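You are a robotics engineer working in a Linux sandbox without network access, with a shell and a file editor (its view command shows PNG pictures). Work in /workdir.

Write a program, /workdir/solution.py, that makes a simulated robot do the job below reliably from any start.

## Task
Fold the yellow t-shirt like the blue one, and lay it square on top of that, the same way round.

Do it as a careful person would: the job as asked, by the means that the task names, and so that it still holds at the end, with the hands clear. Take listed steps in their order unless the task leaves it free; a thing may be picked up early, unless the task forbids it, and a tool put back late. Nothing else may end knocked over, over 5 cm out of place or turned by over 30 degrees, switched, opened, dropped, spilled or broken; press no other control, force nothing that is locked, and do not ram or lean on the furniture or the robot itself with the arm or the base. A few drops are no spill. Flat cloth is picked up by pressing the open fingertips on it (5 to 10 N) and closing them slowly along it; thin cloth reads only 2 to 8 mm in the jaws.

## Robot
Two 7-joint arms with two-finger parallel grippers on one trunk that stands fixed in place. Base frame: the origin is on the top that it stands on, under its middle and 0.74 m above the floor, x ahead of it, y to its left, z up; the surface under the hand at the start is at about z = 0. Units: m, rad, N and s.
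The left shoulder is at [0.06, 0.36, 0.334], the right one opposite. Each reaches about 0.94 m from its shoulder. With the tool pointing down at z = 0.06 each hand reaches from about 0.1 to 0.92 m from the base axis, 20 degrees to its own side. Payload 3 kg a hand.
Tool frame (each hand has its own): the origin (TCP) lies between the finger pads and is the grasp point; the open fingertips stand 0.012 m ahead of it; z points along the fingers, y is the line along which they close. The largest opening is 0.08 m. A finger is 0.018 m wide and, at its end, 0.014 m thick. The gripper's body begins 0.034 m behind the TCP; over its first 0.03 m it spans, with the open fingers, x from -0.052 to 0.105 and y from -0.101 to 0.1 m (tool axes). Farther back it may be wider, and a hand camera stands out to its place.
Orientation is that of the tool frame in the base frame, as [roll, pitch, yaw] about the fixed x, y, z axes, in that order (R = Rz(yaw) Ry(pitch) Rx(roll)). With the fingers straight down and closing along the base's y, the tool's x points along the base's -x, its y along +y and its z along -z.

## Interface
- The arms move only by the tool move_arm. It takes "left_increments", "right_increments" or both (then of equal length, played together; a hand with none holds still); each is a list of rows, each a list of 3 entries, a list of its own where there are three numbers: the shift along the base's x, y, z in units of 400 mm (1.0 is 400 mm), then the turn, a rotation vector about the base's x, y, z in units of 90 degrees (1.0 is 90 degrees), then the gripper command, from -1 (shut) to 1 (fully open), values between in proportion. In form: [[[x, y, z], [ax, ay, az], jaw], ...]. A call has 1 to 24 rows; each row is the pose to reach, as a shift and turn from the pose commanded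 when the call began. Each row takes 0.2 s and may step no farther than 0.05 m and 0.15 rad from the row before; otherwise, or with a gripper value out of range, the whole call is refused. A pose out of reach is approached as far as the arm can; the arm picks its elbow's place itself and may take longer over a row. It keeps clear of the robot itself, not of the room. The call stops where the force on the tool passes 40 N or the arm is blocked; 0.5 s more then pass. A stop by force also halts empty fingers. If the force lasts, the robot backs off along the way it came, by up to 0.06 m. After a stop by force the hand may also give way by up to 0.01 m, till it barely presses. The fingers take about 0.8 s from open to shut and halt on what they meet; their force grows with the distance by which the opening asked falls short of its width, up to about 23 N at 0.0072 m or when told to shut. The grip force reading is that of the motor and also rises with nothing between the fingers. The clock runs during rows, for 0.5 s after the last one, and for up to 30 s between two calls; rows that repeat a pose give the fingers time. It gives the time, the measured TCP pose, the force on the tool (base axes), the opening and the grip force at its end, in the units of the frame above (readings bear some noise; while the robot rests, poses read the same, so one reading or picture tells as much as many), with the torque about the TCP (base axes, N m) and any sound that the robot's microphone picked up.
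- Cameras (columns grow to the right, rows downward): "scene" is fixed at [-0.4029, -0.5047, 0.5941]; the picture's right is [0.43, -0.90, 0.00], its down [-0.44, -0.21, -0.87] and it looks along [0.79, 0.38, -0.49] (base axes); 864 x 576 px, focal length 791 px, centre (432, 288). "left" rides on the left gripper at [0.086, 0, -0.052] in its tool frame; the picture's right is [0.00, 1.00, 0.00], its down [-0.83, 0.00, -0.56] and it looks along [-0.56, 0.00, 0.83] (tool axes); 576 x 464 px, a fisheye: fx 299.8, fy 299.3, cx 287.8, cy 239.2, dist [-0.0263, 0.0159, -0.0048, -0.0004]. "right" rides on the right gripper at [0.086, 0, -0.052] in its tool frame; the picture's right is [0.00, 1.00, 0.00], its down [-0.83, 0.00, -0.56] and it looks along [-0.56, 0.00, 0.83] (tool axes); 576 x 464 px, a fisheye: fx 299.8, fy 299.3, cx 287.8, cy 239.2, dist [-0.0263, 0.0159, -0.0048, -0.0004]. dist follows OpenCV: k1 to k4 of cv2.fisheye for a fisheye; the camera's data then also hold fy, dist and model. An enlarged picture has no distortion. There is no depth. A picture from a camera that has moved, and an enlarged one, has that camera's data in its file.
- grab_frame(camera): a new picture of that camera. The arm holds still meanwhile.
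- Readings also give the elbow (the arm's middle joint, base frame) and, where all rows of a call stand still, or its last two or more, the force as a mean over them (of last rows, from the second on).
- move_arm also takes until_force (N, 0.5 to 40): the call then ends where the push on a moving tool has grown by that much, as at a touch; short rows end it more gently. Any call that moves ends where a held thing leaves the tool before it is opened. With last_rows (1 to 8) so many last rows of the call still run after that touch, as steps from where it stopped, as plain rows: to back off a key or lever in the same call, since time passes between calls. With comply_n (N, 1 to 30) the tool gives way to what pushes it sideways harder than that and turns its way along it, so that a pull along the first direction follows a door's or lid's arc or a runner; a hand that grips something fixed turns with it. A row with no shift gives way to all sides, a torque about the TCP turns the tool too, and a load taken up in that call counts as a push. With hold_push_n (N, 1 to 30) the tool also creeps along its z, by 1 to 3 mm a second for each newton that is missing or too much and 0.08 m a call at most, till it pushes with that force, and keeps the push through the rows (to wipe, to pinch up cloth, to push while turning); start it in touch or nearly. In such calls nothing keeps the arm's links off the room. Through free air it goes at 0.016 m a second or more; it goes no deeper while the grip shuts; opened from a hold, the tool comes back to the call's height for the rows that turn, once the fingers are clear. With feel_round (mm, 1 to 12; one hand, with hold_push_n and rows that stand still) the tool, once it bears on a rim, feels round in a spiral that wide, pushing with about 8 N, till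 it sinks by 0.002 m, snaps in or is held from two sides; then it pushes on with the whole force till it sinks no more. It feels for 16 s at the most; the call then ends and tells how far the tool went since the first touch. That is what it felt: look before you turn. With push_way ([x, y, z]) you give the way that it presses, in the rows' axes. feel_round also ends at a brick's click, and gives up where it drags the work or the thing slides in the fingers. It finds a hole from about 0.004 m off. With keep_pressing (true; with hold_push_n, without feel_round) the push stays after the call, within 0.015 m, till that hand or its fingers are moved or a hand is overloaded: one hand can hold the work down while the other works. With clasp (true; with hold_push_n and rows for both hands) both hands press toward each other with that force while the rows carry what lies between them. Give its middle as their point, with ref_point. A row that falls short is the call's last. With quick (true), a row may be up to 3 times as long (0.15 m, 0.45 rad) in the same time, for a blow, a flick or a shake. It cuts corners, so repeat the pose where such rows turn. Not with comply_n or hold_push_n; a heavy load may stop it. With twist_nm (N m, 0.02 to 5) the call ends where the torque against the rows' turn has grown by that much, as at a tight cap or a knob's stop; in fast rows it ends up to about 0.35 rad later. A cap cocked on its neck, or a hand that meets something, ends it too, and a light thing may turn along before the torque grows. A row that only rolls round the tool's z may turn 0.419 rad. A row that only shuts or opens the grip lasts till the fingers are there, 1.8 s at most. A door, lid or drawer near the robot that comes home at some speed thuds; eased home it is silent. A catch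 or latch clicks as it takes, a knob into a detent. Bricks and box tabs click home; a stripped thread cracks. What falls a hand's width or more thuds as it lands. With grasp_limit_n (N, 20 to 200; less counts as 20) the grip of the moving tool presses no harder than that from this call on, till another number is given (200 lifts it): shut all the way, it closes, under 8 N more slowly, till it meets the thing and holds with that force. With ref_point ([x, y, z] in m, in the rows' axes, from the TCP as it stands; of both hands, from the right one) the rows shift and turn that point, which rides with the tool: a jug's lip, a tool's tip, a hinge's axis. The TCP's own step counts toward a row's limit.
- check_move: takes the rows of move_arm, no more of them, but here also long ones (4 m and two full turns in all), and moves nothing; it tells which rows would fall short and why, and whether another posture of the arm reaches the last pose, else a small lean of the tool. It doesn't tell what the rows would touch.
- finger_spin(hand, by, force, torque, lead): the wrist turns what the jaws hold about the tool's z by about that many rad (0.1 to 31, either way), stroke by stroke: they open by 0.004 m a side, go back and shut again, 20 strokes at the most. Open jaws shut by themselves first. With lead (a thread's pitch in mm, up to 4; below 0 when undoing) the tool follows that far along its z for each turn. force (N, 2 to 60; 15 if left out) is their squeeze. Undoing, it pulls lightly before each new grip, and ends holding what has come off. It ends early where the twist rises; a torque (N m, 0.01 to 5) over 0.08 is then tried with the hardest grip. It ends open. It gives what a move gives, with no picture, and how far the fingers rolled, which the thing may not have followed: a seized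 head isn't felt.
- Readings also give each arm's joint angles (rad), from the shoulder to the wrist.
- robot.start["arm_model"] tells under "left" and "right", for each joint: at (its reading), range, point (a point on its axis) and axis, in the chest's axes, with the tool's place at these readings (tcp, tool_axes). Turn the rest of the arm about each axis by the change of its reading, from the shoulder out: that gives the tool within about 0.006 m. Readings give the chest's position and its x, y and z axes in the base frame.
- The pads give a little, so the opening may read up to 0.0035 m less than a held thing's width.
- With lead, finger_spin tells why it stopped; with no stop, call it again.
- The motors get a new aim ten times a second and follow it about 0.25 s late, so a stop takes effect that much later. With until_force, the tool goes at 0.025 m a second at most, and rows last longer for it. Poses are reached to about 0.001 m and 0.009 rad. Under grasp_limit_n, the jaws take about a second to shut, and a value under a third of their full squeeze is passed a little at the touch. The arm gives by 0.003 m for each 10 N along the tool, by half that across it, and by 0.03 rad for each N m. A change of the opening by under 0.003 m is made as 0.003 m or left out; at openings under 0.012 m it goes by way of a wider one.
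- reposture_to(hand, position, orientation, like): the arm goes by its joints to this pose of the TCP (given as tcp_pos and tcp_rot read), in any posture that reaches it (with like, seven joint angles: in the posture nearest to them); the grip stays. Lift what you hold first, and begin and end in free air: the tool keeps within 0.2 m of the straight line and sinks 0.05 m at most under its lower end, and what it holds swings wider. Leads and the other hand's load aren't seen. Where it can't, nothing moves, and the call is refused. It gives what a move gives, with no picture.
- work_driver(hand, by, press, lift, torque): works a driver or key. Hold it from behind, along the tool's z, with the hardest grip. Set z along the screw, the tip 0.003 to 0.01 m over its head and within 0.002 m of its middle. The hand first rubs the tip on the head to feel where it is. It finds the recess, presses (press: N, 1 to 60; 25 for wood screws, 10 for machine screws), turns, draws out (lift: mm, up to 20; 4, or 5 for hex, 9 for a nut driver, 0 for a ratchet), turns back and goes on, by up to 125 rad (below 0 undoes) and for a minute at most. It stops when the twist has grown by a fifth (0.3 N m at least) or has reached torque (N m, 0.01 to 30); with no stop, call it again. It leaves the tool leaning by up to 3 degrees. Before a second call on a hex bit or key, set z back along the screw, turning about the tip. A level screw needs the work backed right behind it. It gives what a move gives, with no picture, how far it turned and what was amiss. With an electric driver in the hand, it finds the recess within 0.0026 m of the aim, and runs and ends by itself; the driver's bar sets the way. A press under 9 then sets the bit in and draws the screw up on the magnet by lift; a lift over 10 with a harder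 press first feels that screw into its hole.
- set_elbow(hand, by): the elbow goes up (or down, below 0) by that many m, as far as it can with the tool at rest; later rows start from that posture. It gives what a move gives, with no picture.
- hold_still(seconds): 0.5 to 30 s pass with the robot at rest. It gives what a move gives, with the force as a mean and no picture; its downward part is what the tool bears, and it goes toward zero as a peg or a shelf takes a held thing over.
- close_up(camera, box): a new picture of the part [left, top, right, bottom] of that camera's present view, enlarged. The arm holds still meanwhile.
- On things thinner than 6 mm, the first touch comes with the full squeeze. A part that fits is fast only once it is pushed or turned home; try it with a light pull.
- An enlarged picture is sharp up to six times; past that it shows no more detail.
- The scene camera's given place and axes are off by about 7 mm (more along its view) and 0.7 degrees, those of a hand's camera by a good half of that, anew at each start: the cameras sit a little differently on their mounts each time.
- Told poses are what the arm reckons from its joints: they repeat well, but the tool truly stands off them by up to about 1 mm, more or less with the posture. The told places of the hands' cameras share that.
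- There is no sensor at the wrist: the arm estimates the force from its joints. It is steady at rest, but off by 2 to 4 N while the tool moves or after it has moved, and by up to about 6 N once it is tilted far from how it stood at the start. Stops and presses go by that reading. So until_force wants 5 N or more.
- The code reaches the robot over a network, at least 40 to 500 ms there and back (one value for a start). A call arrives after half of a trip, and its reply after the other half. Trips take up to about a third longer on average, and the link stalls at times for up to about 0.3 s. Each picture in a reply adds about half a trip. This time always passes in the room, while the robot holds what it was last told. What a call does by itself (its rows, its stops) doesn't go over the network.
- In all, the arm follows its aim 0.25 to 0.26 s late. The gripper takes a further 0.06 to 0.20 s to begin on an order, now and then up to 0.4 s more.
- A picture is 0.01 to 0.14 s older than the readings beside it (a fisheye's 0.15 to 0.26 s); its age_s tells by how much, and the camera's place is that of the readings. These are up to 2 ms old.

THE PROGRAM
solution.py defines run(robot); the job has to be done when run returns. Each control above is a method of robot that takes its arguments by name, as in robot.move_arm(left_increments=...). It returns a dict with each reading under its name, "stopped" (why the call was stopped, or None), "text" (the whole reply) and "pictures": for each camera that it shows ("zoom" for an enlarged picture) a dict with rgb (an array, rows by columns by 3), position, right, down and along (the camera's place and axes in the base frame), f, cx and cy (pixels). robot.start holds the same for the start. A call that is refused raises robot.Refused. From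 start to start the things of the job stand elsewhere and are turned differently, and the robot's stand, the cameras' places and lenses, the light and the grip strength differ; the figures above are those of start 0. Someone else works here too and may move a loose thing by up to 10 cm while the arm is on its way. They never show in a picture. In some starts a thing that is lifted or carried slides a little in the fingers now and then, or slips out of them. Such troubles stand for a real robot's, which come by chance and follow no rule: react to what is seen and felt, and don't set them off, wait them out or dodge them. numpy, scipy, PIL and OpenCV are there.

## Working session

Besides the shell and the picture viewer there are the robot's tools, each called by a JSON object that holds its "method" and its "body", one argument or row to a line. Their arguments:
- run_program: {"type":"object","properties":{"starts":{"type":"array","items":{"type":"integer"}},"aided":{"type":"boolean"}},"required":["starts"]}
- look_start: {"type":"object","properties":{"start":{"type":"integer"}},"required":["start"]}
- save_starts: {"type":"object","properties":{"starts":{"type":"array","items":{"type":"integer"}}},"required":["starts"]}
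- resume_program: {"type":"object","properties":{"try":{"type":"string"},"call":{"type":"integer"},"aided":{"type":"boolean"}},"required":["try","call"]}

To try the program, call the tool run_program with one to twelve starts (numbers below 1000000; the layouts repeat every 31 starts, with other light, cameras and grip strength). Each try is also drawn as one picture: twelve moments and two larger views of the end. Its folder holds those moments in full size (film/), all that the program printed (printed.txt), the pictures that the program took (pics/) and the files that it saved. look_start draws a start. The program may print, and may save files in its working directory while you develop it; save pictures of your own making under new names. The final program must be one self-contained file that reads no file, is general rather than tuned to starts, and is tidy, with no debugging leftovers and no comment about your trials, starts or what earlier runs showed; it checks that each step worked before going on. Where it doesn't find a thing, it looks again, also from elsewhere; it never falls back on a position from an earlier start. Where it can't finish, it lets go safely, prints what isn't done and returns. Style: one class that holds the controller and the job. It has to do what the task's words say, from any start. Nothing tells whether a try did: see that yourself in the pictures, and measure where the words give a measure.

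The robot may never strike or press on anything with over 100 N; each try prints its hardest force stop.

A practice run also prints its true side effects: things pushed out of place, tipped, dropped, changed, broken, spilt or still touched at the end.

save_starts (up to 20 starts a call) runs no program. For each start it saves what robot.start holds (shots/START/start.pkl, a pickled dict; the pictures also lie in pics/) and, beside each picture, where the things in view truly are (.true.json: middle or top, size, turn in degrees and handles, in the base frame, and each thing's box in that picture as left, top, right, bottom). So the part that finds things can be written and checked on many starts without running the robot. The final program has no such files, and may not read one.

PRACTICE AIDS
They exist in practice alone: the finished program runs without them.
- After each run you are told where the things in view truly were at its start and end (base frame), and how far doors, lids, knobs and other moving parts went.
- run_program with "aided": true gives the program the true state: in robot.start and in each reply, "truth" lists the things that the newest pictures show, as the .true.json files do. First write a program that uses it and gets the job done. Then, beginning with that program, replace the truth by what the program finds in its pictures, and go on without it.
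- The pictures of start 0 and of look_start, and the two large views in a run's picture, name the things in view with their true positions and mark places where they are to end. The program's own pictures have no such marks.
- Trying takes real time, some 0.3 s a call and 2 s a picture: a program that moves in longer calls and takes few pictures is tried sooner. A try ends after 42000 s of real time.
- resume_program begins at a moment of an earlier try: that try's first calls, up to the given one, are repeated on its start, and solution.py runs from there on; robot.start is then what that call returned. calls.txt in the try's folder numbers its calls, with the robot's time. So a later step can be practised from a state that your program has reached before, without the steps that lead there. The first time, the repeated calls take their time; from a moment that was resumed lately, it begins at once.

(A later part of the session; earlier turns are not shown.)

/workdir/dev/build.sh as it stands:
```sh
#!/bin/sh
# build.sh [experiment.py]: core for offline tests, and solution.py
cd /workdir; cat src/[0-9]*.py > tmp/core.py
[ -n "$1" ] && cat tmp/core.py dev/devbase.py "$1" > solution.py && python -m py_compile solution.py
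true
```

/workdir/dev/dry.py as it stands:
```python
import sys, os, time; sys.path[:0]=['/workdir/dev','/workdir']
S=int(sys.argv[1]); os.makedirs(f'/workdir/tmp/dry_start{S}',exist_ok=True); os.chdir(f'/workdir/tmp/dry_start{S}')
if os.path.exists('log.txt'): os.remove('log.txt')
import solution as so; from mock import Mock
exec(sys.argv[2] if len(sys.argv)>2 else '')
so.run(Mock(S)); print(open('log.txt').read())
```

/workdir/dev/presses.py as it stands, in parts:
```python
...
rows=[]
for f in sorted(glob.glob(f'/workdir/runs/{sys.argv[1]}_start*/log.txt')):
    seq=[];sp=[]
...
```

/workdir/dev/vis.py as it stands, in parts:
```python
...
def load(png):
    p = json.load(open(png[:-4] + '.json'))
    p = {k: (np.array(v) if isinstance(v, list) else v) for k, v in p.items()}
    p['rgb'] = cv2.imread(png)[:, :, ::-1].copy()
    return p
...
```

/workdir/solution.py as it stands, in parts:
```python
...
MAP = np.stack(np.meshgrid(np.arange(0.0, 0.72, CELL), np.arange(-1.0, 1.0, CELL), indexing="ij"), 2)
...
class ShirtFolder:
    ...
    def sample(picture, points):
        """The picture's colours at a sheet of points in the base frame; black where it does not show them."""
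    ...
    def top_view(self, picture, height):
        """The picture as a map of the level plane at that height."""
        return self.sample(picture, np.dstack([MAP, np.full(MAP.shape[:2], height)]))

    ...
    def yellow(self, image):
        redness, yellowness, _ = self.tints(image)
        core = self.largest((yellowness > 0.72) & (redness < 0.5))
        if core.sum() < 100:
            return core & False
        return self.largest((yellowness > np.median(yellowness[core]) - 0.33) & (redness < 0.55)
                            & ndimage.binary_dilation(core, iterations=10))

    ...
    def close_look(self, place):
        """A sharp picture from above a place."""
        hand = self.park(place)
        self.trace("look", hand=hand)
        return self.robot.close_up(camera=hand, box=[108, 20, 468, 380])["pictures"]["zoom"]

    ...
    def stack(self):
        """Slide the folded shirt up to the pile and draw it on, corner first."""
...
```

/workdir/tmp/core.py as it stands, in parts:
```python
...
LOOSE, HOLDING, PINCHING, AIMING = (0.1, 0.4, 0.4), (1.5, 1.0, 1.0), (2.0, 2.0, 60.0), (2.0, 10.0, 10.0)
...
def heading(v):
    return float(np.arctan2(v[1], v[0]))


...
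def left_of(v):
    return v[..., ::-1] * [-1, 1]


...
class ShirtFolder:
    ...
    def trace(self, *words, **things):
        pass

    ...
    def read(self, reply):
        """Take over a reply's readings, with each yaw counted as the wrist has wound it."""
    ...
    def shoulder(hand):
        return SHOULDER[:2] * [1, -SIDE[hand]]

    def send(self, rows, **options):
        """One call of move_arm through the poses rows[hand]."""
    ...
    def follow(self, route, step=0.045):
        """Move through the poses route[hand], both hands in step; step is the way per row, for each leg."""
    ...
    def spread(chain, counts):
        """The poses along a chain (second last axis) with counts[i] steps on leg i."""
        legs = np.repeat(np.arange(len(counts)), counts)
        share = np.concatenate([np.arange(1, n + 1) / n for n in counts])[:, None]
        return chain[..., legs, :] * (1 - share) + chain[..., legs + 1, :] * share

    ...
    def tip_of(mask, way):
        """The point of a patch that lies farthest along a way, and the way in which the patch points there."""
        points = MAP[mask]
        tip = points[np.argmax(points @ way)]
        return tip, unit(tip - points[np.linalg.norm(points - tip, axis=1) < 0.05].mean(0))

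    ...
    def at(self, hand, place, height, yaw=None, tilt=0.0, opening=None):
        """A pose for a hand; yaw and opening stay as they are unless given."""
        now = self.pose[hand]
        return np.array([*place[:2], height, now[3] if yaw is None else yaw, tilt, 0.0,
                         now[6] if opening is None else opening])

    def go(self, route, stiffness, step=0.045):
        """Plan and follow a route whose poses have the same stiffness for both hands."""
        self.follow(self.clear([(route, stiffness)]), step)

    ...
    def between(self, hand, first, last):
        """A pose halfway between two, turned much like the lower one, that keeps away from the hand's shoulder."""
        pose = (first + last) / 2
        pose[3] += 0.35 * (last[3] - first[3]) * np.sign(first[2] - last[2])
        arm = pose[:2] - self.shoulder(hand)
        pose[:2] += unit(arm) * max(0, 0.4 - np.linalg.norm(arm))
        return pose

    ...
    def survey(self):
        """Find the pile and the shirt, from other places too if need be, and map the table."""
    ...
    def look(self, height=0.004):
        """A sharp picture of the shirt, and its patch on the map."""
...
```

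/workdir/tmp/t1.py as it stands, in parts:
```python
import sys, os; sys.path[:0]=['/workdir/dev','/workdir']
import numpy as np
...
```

```bash
cd /workdir && cat dev/vis.py | head -40; cat > dev/lies.py <<'EOF'
"""montage of raw close-up top views at a given trace tag, with truth: lies.py out tag cols width runs..."""
import sys,re,glob,os,ast; sys.path[:0]=['/workdir/dev','/workdir']
import numpy as np, cv2, vis
out,tag,cols,w=sys.argv[1],sys.argv[2],int(sys.argv[3]),int(sys.argv[4])
import solution as so
X=so.ShirtFolder
ims=[]
for pat in sys.argv[5:]:
  for d in sorted(glob.glob(pat)):
    calls=[l.split() for l in open(d+'/calls.txt')]
    zooms=sorted(glob.glob(d+'/pics/*zoom*.png')); zt=[float(c[1]) for c in calls if c[3]=='close_up']
    truth=None
    for l in open(d+'/log.txt'):
        m=re.search(r'cross \S+ (\[\[.*\]\]) neck (\[.*?\])',l)
        if m: truth=np.array(ast.literal_eval(m[1])+[ast.literal_eval(m[2])])
        ws=l.split()
        if len(ws)>2 and ws[2]==tag:
            t=float(ws[0]); k=min(range(len(zt)),key=lambda i:abs(zt[i]-t-.1))
            p=vis.load(zooms[k]); v=X.top_view(X.__new__(X),p,.004); mk=X.yellow(X.__new__(X),v); c=so.MAP[mk].mean(0)
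            g=np.stack(np.meshgrid(c[0]+np.arange(.2,-.2,-.001),c[1]+np.arange(.29,-.29,-.001),.004,indexing='ij'),3)[:,:,0]
            im=X.sample(p,g); im=np.clip(im.astype(float)*200/np.percentile(im[...,0],95),0,255).astype(np.uint8)
            if truth is not None:
                for q,col in zip(truth,[(255,0,0),(255,0,255),(0,0,255),(0,255,255),(0,255,0)]):
                    cv2.circle(im,(int((c[1]+.29-q[1])*1000),int((c[0]+.2-q[0])*1000)),5,col,-1)
            cv2.putText(im,f"{os.path.basename(d)} t={t:.0f}",(5,390),0,.6,(255,255,255),2)
            ims.append(cv2.resize(im,(w,int(w*400/580)),interpolation=cv2.INTER_AREA))
while len(ims)%cols: ims.append(ims[0]*0)
cv2.imwrite(out,np.vstack([np.hstack(ims[i:i+cols]) for i in range(0,len(ims),cols)])[...,::-1])
EOF
python dev/lies.py tmp/m1.png slanting 4 480 'runs/021_start*'
```

```text
import cv2, json, pickle, glob, os, sys
import numpy as np
def load(png):
    p = json.load(open(png[:-4] + '.json'))
    p = {k: (np.array(v) if isinstance(v, list) else v) for k, v in p.items()}
    p['rgb'] = cv2.imread(png)[:, :, ::-1].copy()
    return p
def project(p, P):
    d = np.asarray(P, float) - p['position']
    x, y, z = d @ p['right'], d @ p['down'], d @ p['along']
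    if p.get('model') == 'fisheye':
        r = np.hypot(x, y) + 1e-12
        th = np.arctan2(r, z); k = p['dist']
        td = th * (1 + k[0] * th**2 + k[1] * th**4 + k[2] * th**6 + k[3] * th**8)
        u, v = p['f'] * td * x / r + p['cx'], p['fy'] * td * y / r + p['cy']
        bad = th > 1.2
    else:
        u, v = p['f'] * x / z + p['cx'], p['f'] * y / z + p['cy']; bad = z <= 0
    return np.where(bad, -1e4, u), np.where(bad, -1e4, v)
def ortho(p, z=0.0, xr=(-0.2, 0.85), yr=(-0.9, 0.9), res=0.002, grid=True):
    xs = np.arange(xr[1], xr[0], -res); ys = np.arange(yr[1], yr[0], -res)
    X, Y = np.meshgrid(xs, ys, indexing='ij')
    u, v = project(p, np.stack([X, Y, np.full_like(X, z)], -1))
    im = cv2.remap(p['rgb'], (u - .5).astype(np.float32), (v - .5).astype(np.float32), cv2.INTER_LINEAR)
    if grid:
        for x in np.arange(np.ceil(xr[0] * 10) / 10, xr[1], 0.1):
            for y in np.arange(np.ceil(yr[0] * 10) / 10, yr[1], 0.1):
                cv2.circle(im, (int(round((yr[1] - y) / res)), int(round((xr[1] - x) / res))), 1, (255, 255, 255), -1)
            cv2.putText(im, f'{x:.1f}', (2, int((xr[1] - x) / res) + 4), 0, 0.4, (0, 255, 255), 1)
        for y in np.arange(np.ceil(yr[0] * 10) / 10, yr[1], 0.1):
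            cv2.putText(im, f'{y:.1f}', (int((yr[1] - y) / res) - 12, 12), 0, 0.4, (0, 255, 255), 1)
    return im
def save(name, rgb): cv2.imwrite(name, np.ascontiguousarray(rgb[:, :, ::-1]))
def montage(ims, cols, w=None, labels=None):
    out = []
    H = None
    for i, im in enumerate(ims):
        if isinstance(im, str):
            lab = os.path.basename(im)[:-4]; im = cv2.imread(im)[:, :, ::-1]
        else: lab = ''
```

View /workdir/tmp/m1.png

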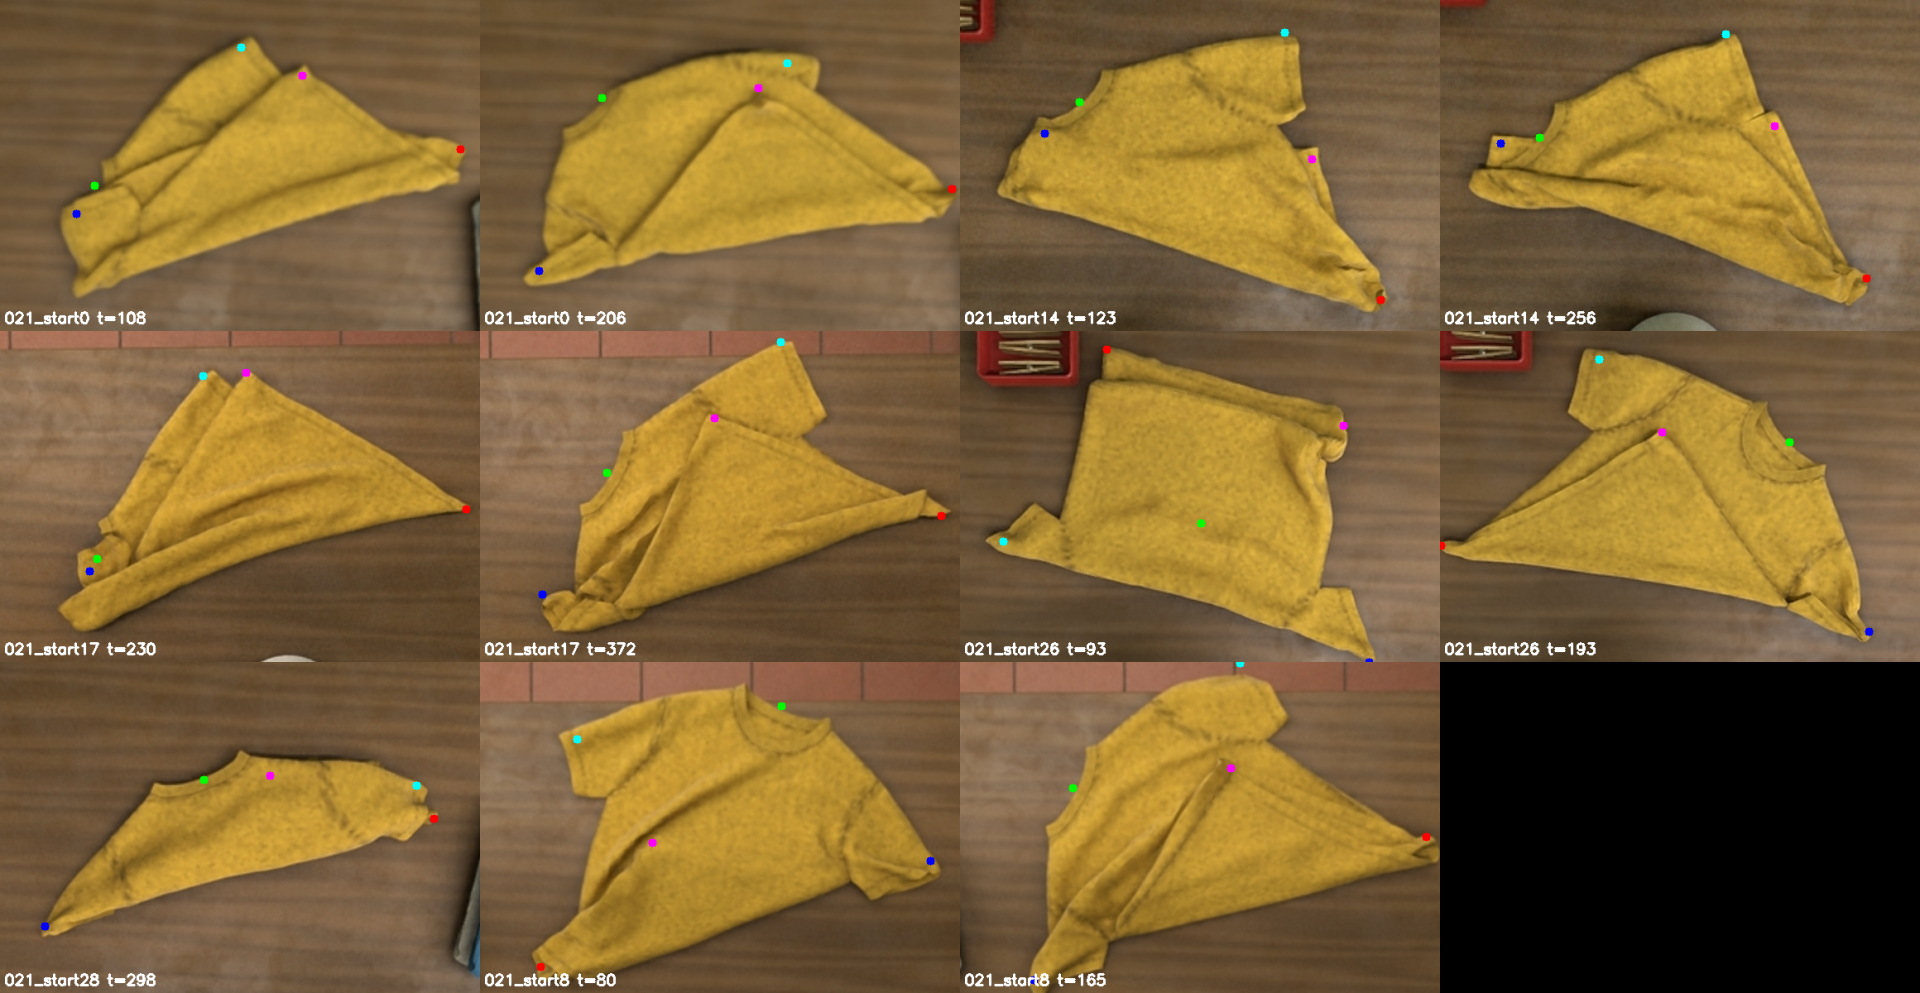

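```bash
cd /workdir && cat > dev/held.py <<'EOF'
import sys,re,glob,ast
import numpy as np
for d in sorted(glob.glob(sys.argv[1])):
    print(d)
    for l in open(d+'/log.txt'):
        m=re.search(r'cross \S+ (\[\[.*\]\]) neck (\[.*?\])',l)
        if m: T=np.array(ast.literal_eval(m[1])+[ast.literal_eval(m[2])])
        if ' length=' in l and ' state ' in l:
            print('  ',l.split()[0],'below hand: hemA hemB cuffA cuffB neck',np.round(.55-T[:,2],2),l.split()[-1])
        elif ' span=' in l: print('        ',l.split()[-1])
        elif ' slanting ' in l or ' lie ' in l: print('  ',l.split()[2])
EOF
python dev/held.py 'runs/021_start*' | grep -v "^   lie"
```

```text
runs/021_start0
   37.9 below hand: hemA hemB cuffA cuffB neck [0.33 0.25 0.08 0.23 0.1 ] length=0.324
   64.8 below hand: hemA hemB cuffA cuffB neck [0.02 0.22 0.45 0.34 0.42] length=0.5
         span=0.502
   slanting
   state
   140.4 below hand: hemA hemB cuffA cuffB neck [0.46 0.34 0.05 0.36 0.1 ] length=0.49
   162.1 below hand: hemA hemB cuffA cuffB neck [0.02 0.24 0.47 0.34 0.44] length=0.5
         span=0.536
   slanting
         span=0.393
         span=0.365
         span=0.481
         span=0.157
         span=0.377
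         span=0.37
         span=0.456
         span=0.169
         span=0.398
runs/021_start14
   30.9 below hand: hemA hemB cuffA cuffB neck [0.07 0.14 0.39 0.37 0.4 ] length=0.42
   55.4 below hand: hemA hemB cuffA cuffB neck [0.43 0.37 0.15 0.28 0.03] length=0.478
         span=0.461
   78.7 below hand: hemA hemB cuffA cuffB neck [0.02 0.22 0.43 0.34 0.4 ] length=0.5
         span=0.474
   slanting
   state
   144.8 below hand: hemA hemB cuffA cuffB neck [0.02 0.19 0.43 0.32 0.4 ] length=0.486
   164.3 below hand: hemA hemB cuffA cuffB neck [0.46 0.35 0.04 0.35 0.09] length=0.466
         span=0.421
   190.3 below hand: hemA hemB cuffA cuffB neck [0.03 0.19 0.43 0.35 0.42] length=0.496
         span=0.458
   218.2 below hand: hemA hemB cuffA cuffB neck [0.47 0.35 0.07 0.35 0.08] length=0.5
         span=0.48
   slanting
   state
runs/021_start17
   39.7 below hand: hemA hemB cuffA cuffB neck [0.36 0.4  0.14 0.13 0.02] length=0.38
   66.5 below hand: hemA hemB cuffA cuffB neck [0.01 0.13 0.38 0.3  0.42] length=0.47
         span=0.439
   97.1 below hand: hemA hemB cuffA cuffB neck [0.4  0.42 0.2  0.17 0.05] length=0.47
         span=0.443
   127.4 below hand: hemA hemB cuffA cuffB neck [0.   0.12 0.4  0.33 0.41] length=0.5
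         span=0.44
   154.0 below hand: hemA hemB cuffA cuffB neck [0.4  0.41 0.18 0.18 0.03] length=0.486
         span=0.455
   185.1 below hand: hemA hemB cuffA cuffB neck [0.01 0.28 0.49 0.35 0.43] length=0.5
         span=0.509
   slanting
   state
   259.4 below hand: hemA hemB cuffA cuffB neck [0.32 0.03 0.29 0.01 0.24] length=0.32
   286.5 below hand: hemA hemB cuffA cuffB neck [0.09 0.24 0.42 0.3  0.36] length=0.444
         span=0.448
   319.1 below hand: hemA hemB cuffA cuffB neck [0.46 0.29 0.04 0.43 0.19] length=0.486
         span=0.512
   slanting
         span=0.41
         span=0.401
runs/021_start26
   37.4 below hand: hemA hemB cuffA cuffB neck [0.14 0.09 0.14 0.37 0.23] length=0.348
   57.6 below hand: hemA hemB cuffA cuffB neck [0.31 0.46 0.45 0.01 0.23] length=0.5
         span=0.497
   slanting
   state
   130.3 below hand: hemA hemB cuffA cuffB neck [0.48 0.31 0.01 0.43 0.22] length=0.5
   150.0 below hand: hemA hemB cuffA cuffB neck [0.01 0.27 0.49 0.32 0.41] length=0.5
         span=0.553
   slanting
         span=0.41
         span=0.411
         span=0.429
         span=0.4
   state
runs/021_start28
   33.0 below hand: hemA hemB cuffA cuffB neck [0.17 0.33 0.41 0.02 0.28] length=0.39
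   53.2 below hand: hemA hemB cuffA cuffB neck [0.3  0.03 0.03 0.35 0.09] length=0.394
   77.8 below hand: hemA hemB cuffA cuffB neck [0.18 0.36 0.4  0.06 0.2 ] length=0.418
   101.2 below hand: hemA hemB cuffA cuffB neck [0.5  0.33 0.02 0.46 0.23] length=0.484
         span=0.461
   133.2 below hand: hemA hemB cuffA cuffB neck [0.06 0.29 0.44 0.16 0.28] length=0.5
         span=0.423
   165.5 below hand: hemA hemB cuffA cuffB neck [0.48 0.32 0.01 0.46 0.23] length=0.5
         span=0.518
   229.6 below hand: hemA hemB cuffA cuffB neck [0.3  0.11 0.06 0.27 0.09] length=0.298
   256.5 below hand: hemA hemB cuffA cuffB neck [0.02 0.25 0.45 0.03 0.23] length=0.5
         span=0.507
   slanting
         span=0.233
         span=0.335
         span=0.418
         span=0.388
   state
runs/021_start8
   22.6 below hand: hemA hemB cuffA cuffB neck [0.14 0.32 0.39 0.02 0.24] length=0.378
   40.6 below hand: hemA hemB cuffA cuffB neck [0.47 0.31 0.02 0.46 0.24] length=0.5
         span=0.505
   slanting
   113.1 below hand: hemA hemB cuffA cuffB neck [0.   0.24 0.47 0.34 0.45] length=0.5
         span=0.545
   slanting
         span=0.409
         span=0.411
```

```bash
cd /workdir && python dev/lies.py tmp/m1.png strip 3 640 'runs/021_start8' 'runs/021_start17'; ls runs/021_start8/pics | tail -12
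```

```text
164_right.json
164_right.png
165_zoom.json
165_zoom.png
169_right.json
169_right.png
170_zoom.json
170_zoom.png
172_left.json
172_left.png
173_right.json
173_right.png
```

View /workdir/tmp/m1.png

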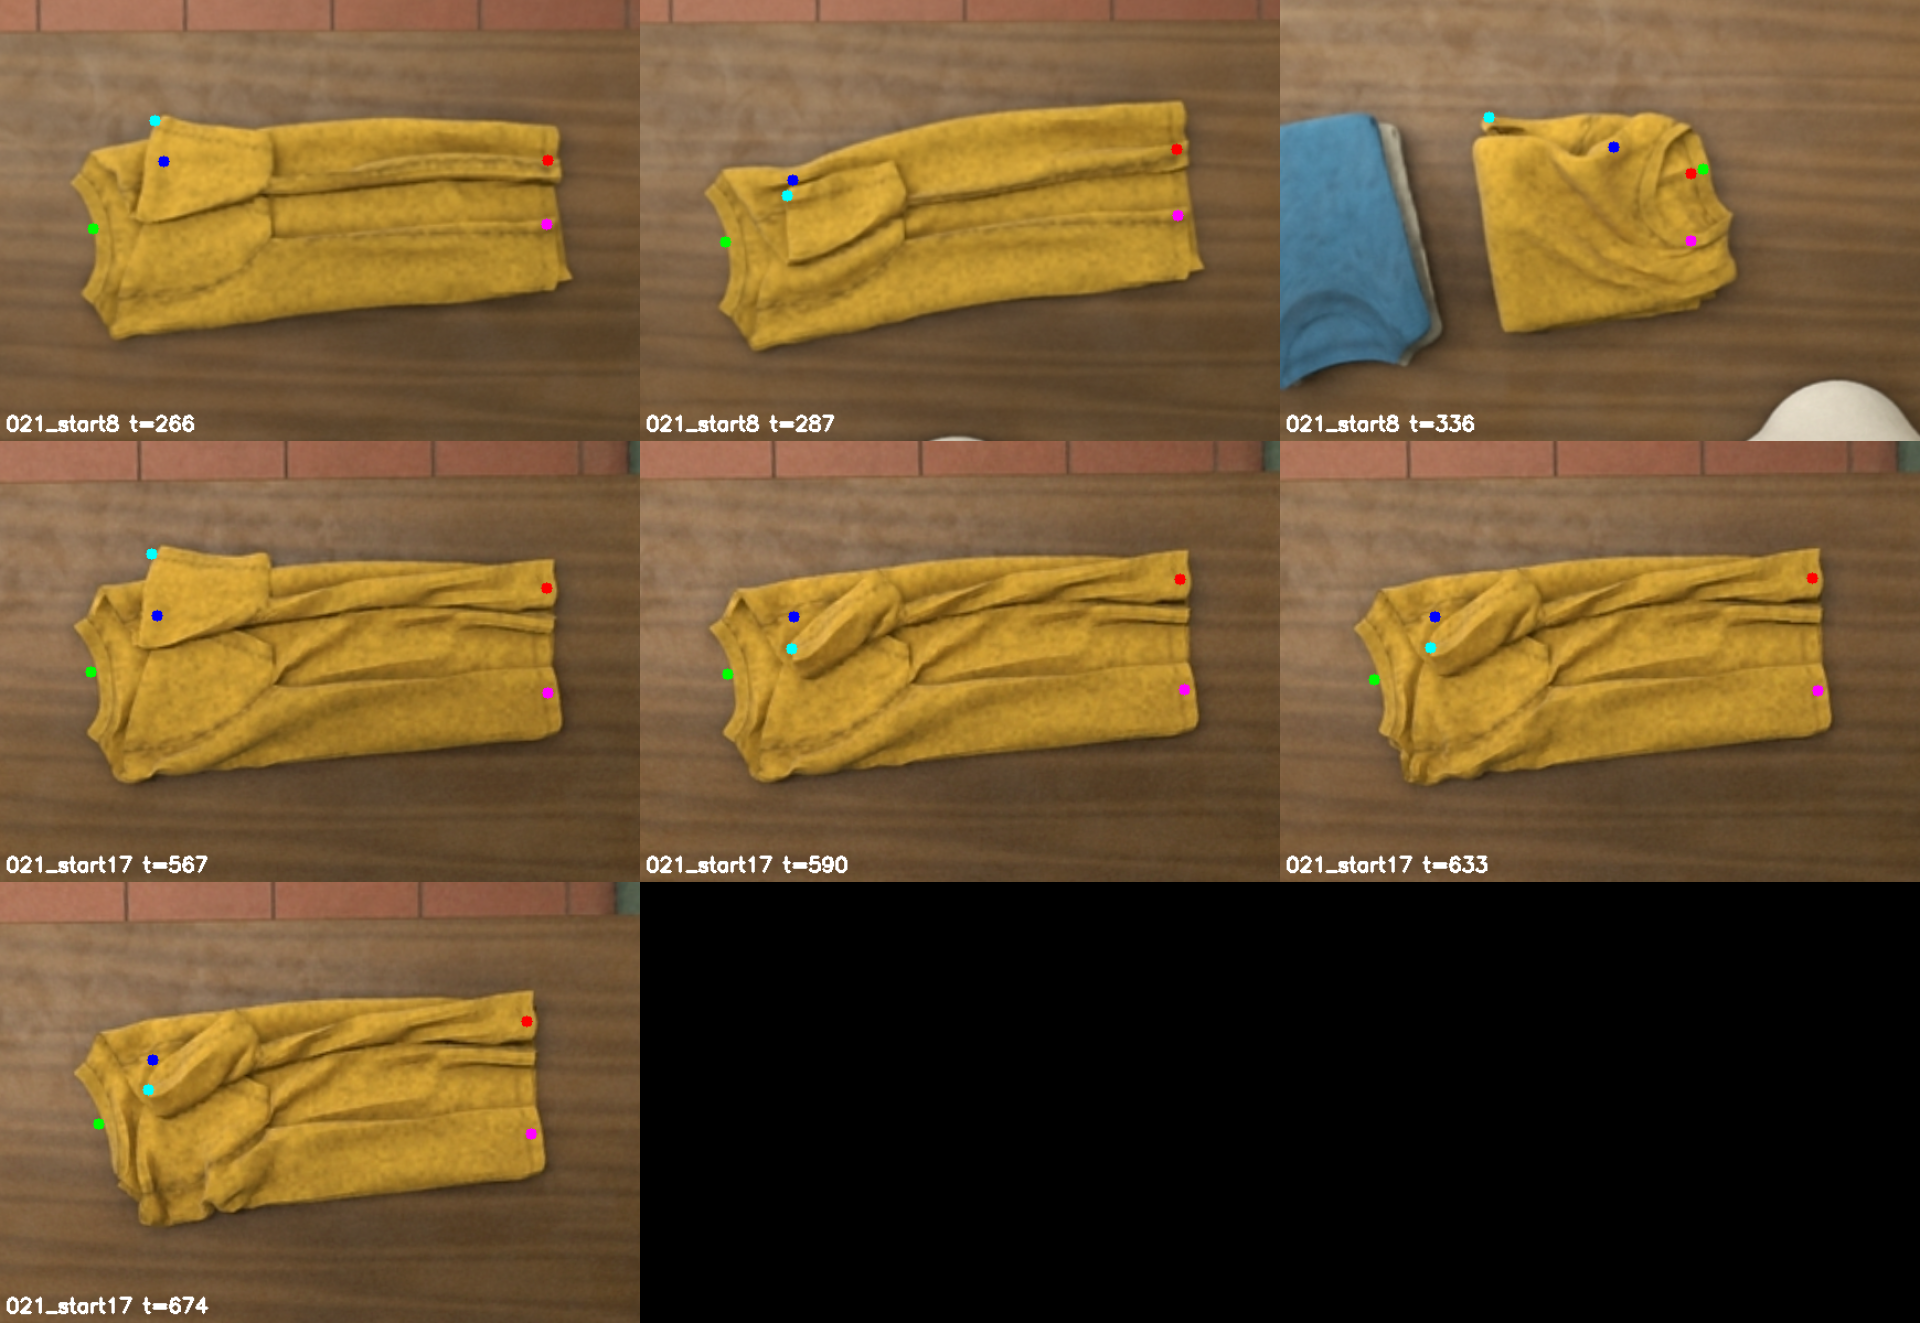

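```bash
cd /workdir
cat > dev/e13.py <<'EOF'


class X(Dev):
    def job(self):
        kind = {17: 'base', 48: 'in', 79: 'roll', 110: 'elbow', 141: 'light', 172: 'base'}[self.S]
        self.survey()
        _, mask = self.look(0.012)
        tip, out = self.tip_of(mask, [0.45, -0.9])
        h = 'right'
        rng = np.random.default_rng(self.S)
        yaw0 = heading(tip - self.shoulder(h))
        tilt = 0.3 if kind == 'in' else 0.0
        self.go({h: [self.between(h, self.pose[h], self.at(h, tip, 0.1, yaw0)), self.at(h, tip, 0.1, yaw0, tilt, 0.04)]}, [LOOSE, AIMING])
        if kind == 'elbow':
            r = self.read(self.robot.set_elbow(hand=h, by=-0.1))
            self.trace('elbow', r['right_elbow'], r['text'][:200])
        for n in range(16):
            place = tip - rng.uniform(0.015, 0.035) * out + rng.uniform(-0.012, 0.012) * left_of(out)
            pose = self.at(h, place, 0.026, yaw0 + rng.uniform(-0.4, 0.4), tilt, 0.04)
            pose[5] = 0.08 if kind == 'roll' else 0
            self.follow({h: [pose]})
            idle = self.state[h + '_ft_force'][2]
            goal = pose.copy(); goal[2] = 0.0165
            self.send({h: self.spread(np.array([self.pose[h], goal]), [3])})
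            seq, target = [], 3.5 if kind == 'light' else 7
            drop = 0.003 if kind != 'light' else 0.002
            for _ in range(4):
                r = self.send({h: self.pose[h] - np.outer([0.6, 1.0], [0, 0, drop, 0, 0, 0, 0])})
                push = self.state[h + '_ft_force'][2] - idle
                seq.append((round(float(self.pose[h][2]) * 1000, 1), round(float(push), 1)))
                if r['stopped']:
                    break
                drop = np.clip((target - push) * 0.0003, -0.003, 0.003) + 0.0003
            self.trace(kind, seq, np.round(self.state[h + '_joint angles'], 1).tolist())
            self.follow({h: [self.pose[h] + [0, 0, 0.012, 0, 0, 0, 0]]})


def run(robot):
    x = X(robot)
    try:
        x.job()
    except Trouble as e:
        x.trace('state', 'TROUBLE', e)
EOF
dev/build.sh dev/e13.py && python dev/dry.py 17 | tail -5 | cut -c1-200
```

```text
 106.9     1 base [(13.5, 13.5), (15.1, 8.6), (15.3, 8.1), (15.3, 8.0)] [0.3, 0.3, 0.1, 2.8, -1.0, 0.0, 0.7]
 114.4     1 base [(13.5, 13.5), (15.1, 8.6), (15.3, 8.1), (15.3, 8.0)] [0.3, 0.3, 0.1, 2.8, -0.9, 0.0, 0.7]
 122.5     1 base [(13.5, 13.5), (15.1, 8.6), (15.3, 8.1), (15.3, 8.0)] [0.3, 0.3, 0.0, 2.8, -0.7, 0.0, 1.0]
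 130.2     1 base [(13.5, 13.5), (15.1, 8.6), (15.3, 8.1), (15.3, 8.0)] [0.4, 0.3, 0.0, 2.8, -0.9, 0.0, 0.9]
```

{"method": "run_program", "body": {
  "starts": [17,48,79,110,141,172],
  "aided": true
}}

```text
start 17: the program ran to its end; ended at 154 s after 119 calls; force stops 0; side effects: sh tee is still touched; picture: runs/022_start17/film.png
truly, at the start (base frame, m): yellow t-shirt middle [0.283, -0.086, 0.022], its own corners (two of the hem, then the upper outer ends) [[0.33, -0.056, 0.003], [0.28, -0.092, 0.002], [0.242, -0.029, 0.001], [0.342, -0.194, 0.002]], the middle of its top edge [0.242, -0.127, 0.002], 22% lying open; folded blue t-shirt middle [0.31, 0.314, 0.031], turned 100.0 degrees; folded white t-shirt middle [0.3, 0.302, 0.01], turned 98.0 degrees
truly, at the end (base frame, m): yellow t-shirt middle [0.279, -0.09, 0.02], its own corners (two of the hem, then the upper outer ends) [[0.333, -0.059, 0.002], [0.273, -0.094, 0.002], [0.241, -0.026, 0.001], [0.326, -0.205, 0.002]], the middle of its top edge [0.233, -0.125, 0.002], 23% lying open

start 48: the program ran to its end; ended at 144 s after 119 calls; force stops 0; side effects: sh tee is still touched; picture: runs/022_start48/film.png
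truly, at the start (base frame, m): yellow t-shirt middle [0.283, -0.086, 0.022], its own corners (two of the hem, then the upper outer ends) [[0.33, -0.056, 0.003], [0.28, -0.092, 0.002], [0.242, -0.029, 0.001], [0.342, -0.194, 0.002]], the middle of its top edge [0.242, -0.127, 0.002], 22% lying open
truly, at the end (base frame, m): yellow t-shirt middle [0.272, -0.083, 0.021], its own corners (two of the hem, then the upper outer ends) [[0.328, -0.057, 0.002], [0.271, -0.09, 0.002], [0.24, -0.024, 0.001], [0.314, -0.198, 0.001]], the middle of its top edge [0.229, -0.12, 0.002], 22% lying open

start 79: the program ran to its end; ended at 177 s after 119 calls; force stops 0; side effects: sh tee is still touched; picture: runs/022_start79/film.png
truly, at the start (base frame, m): yellow t-shirt middle [0.283, -0.086, 0.022], its own corners (two of the hem, then the upper outer ends) [[0.33, -0.056, 0.003], [0.28, -0.092, 0.002], [0.242, -0.029, 0.001], [0.342, -0.194, 0.002]], the middle of its top edge [0.242, -0.127, 0.002], 22% lying open; folded blue t-shirt middle [0.31, 0.314, 0.031], turned 100.0 degrees
truly, at the end (base frame, m): yellow t-shirt middle [0.293, -0.084, 0.019], its own corners (two of the hem, then the upper outer ends) [[0.339, -0.046, 0.002], [0.282, -0.091, 0.002], [0.241, -0.028, 0.001], [0.368, -0.184, 0.003]], the middle of its top edge [0.249, -0.127, 0.002], 23% lying open

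start 110: the program ran to its end; ended at 164 s after 120 calls; force stops 0; side effects: sh tee is still touched; picture: runs/022_start110/film.png
truly, at the start (base frame, m): yellow t-shirt middle [0.283, -0.086, 0.022], its own corners (two of the hem, then the upper outer ends) [[0.33, -0.056, 0.003], [0.28, -0.092, 0.002], [0.242, -0.029, 0.001], [0.342, -0.194, 0.002]], the middle of its top edge [0.242, -0.127, 0.002], 22% lying open
truly, at the end (base frame, m): yellow t-shirt middle [0.277, -0.09, 0.021], its own corners (two of the hem, then the upper outer ends) [[0.33, -0.06, 0.002], [0.275, -0.094, 0.002], [0.242, -0.028, 0.001], [0.323, -0.206, 0.001]], the middle of its top edge [0.234, -0.126, 0.002], 22% lying open

start 141: the program ran to its end; ended at 129 s after 119 calls; force stops 0; side effects: sh tee is still touched; picture: runs/022_start141/film.png
truly, at the start (base frame, m): yellow t-shirt middle [0.283, -0.086, 0.022], its own corners (two of the hem, then the upper outer ends) [[0.33, -0.056, 0.003], [0.28, -0.092, 0.002], [0.242, -0.029, 0.001], [0.342, -0.194, 0.002]], the middle of its top edge [0.242, -0.127, 0.002], 22% lying open
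truly, at the end (base frame, m): yellow t-shirt middle [0.273, -0.091, 0.021], its own corners (two of the hem, then the upper outer ends) [[0.33, -0.064, 0.002], [0.272, -0.096, 0.002], [0.243, -0.028, 0.001], [0.306, -0.21, 0.001]], the middle of its top edge [0.227, -0.124, 0.002], 22% lying open

start 172: the program ran to its end; ended at 131 s after 119 calls; force stops 0; side effects: sh tee is still touched; picture: runs/022_start172/film.png
truly, at the start (base frame, m): yellow t-shirt middle [0.283, -0.086, 0.022], its own corners (two of the hem, then the upper outer ends) [[0.33, -0.056, 0.003], [0.28, -0.092, 0.002], [0.242, -0.029, 0.001], [0.342, -0.194, 0.002]], the middle of its top edge [0.242, -0.127, 0.002], 22% lying open
truly, at the end (base frame, m): yellow t-shirt middle [0.28, -0.087, 0.021], its own corners (two of the hem, then the upper outer ends) [[0.329, -0.057, 0.002], [0.277, -0.093, 0.002], [0.242, -0.029, 0.001], [0.332, -0.2, 0.001]], the middle of its top edge [0.239, -0.126, 0.002], 22% lying open
```

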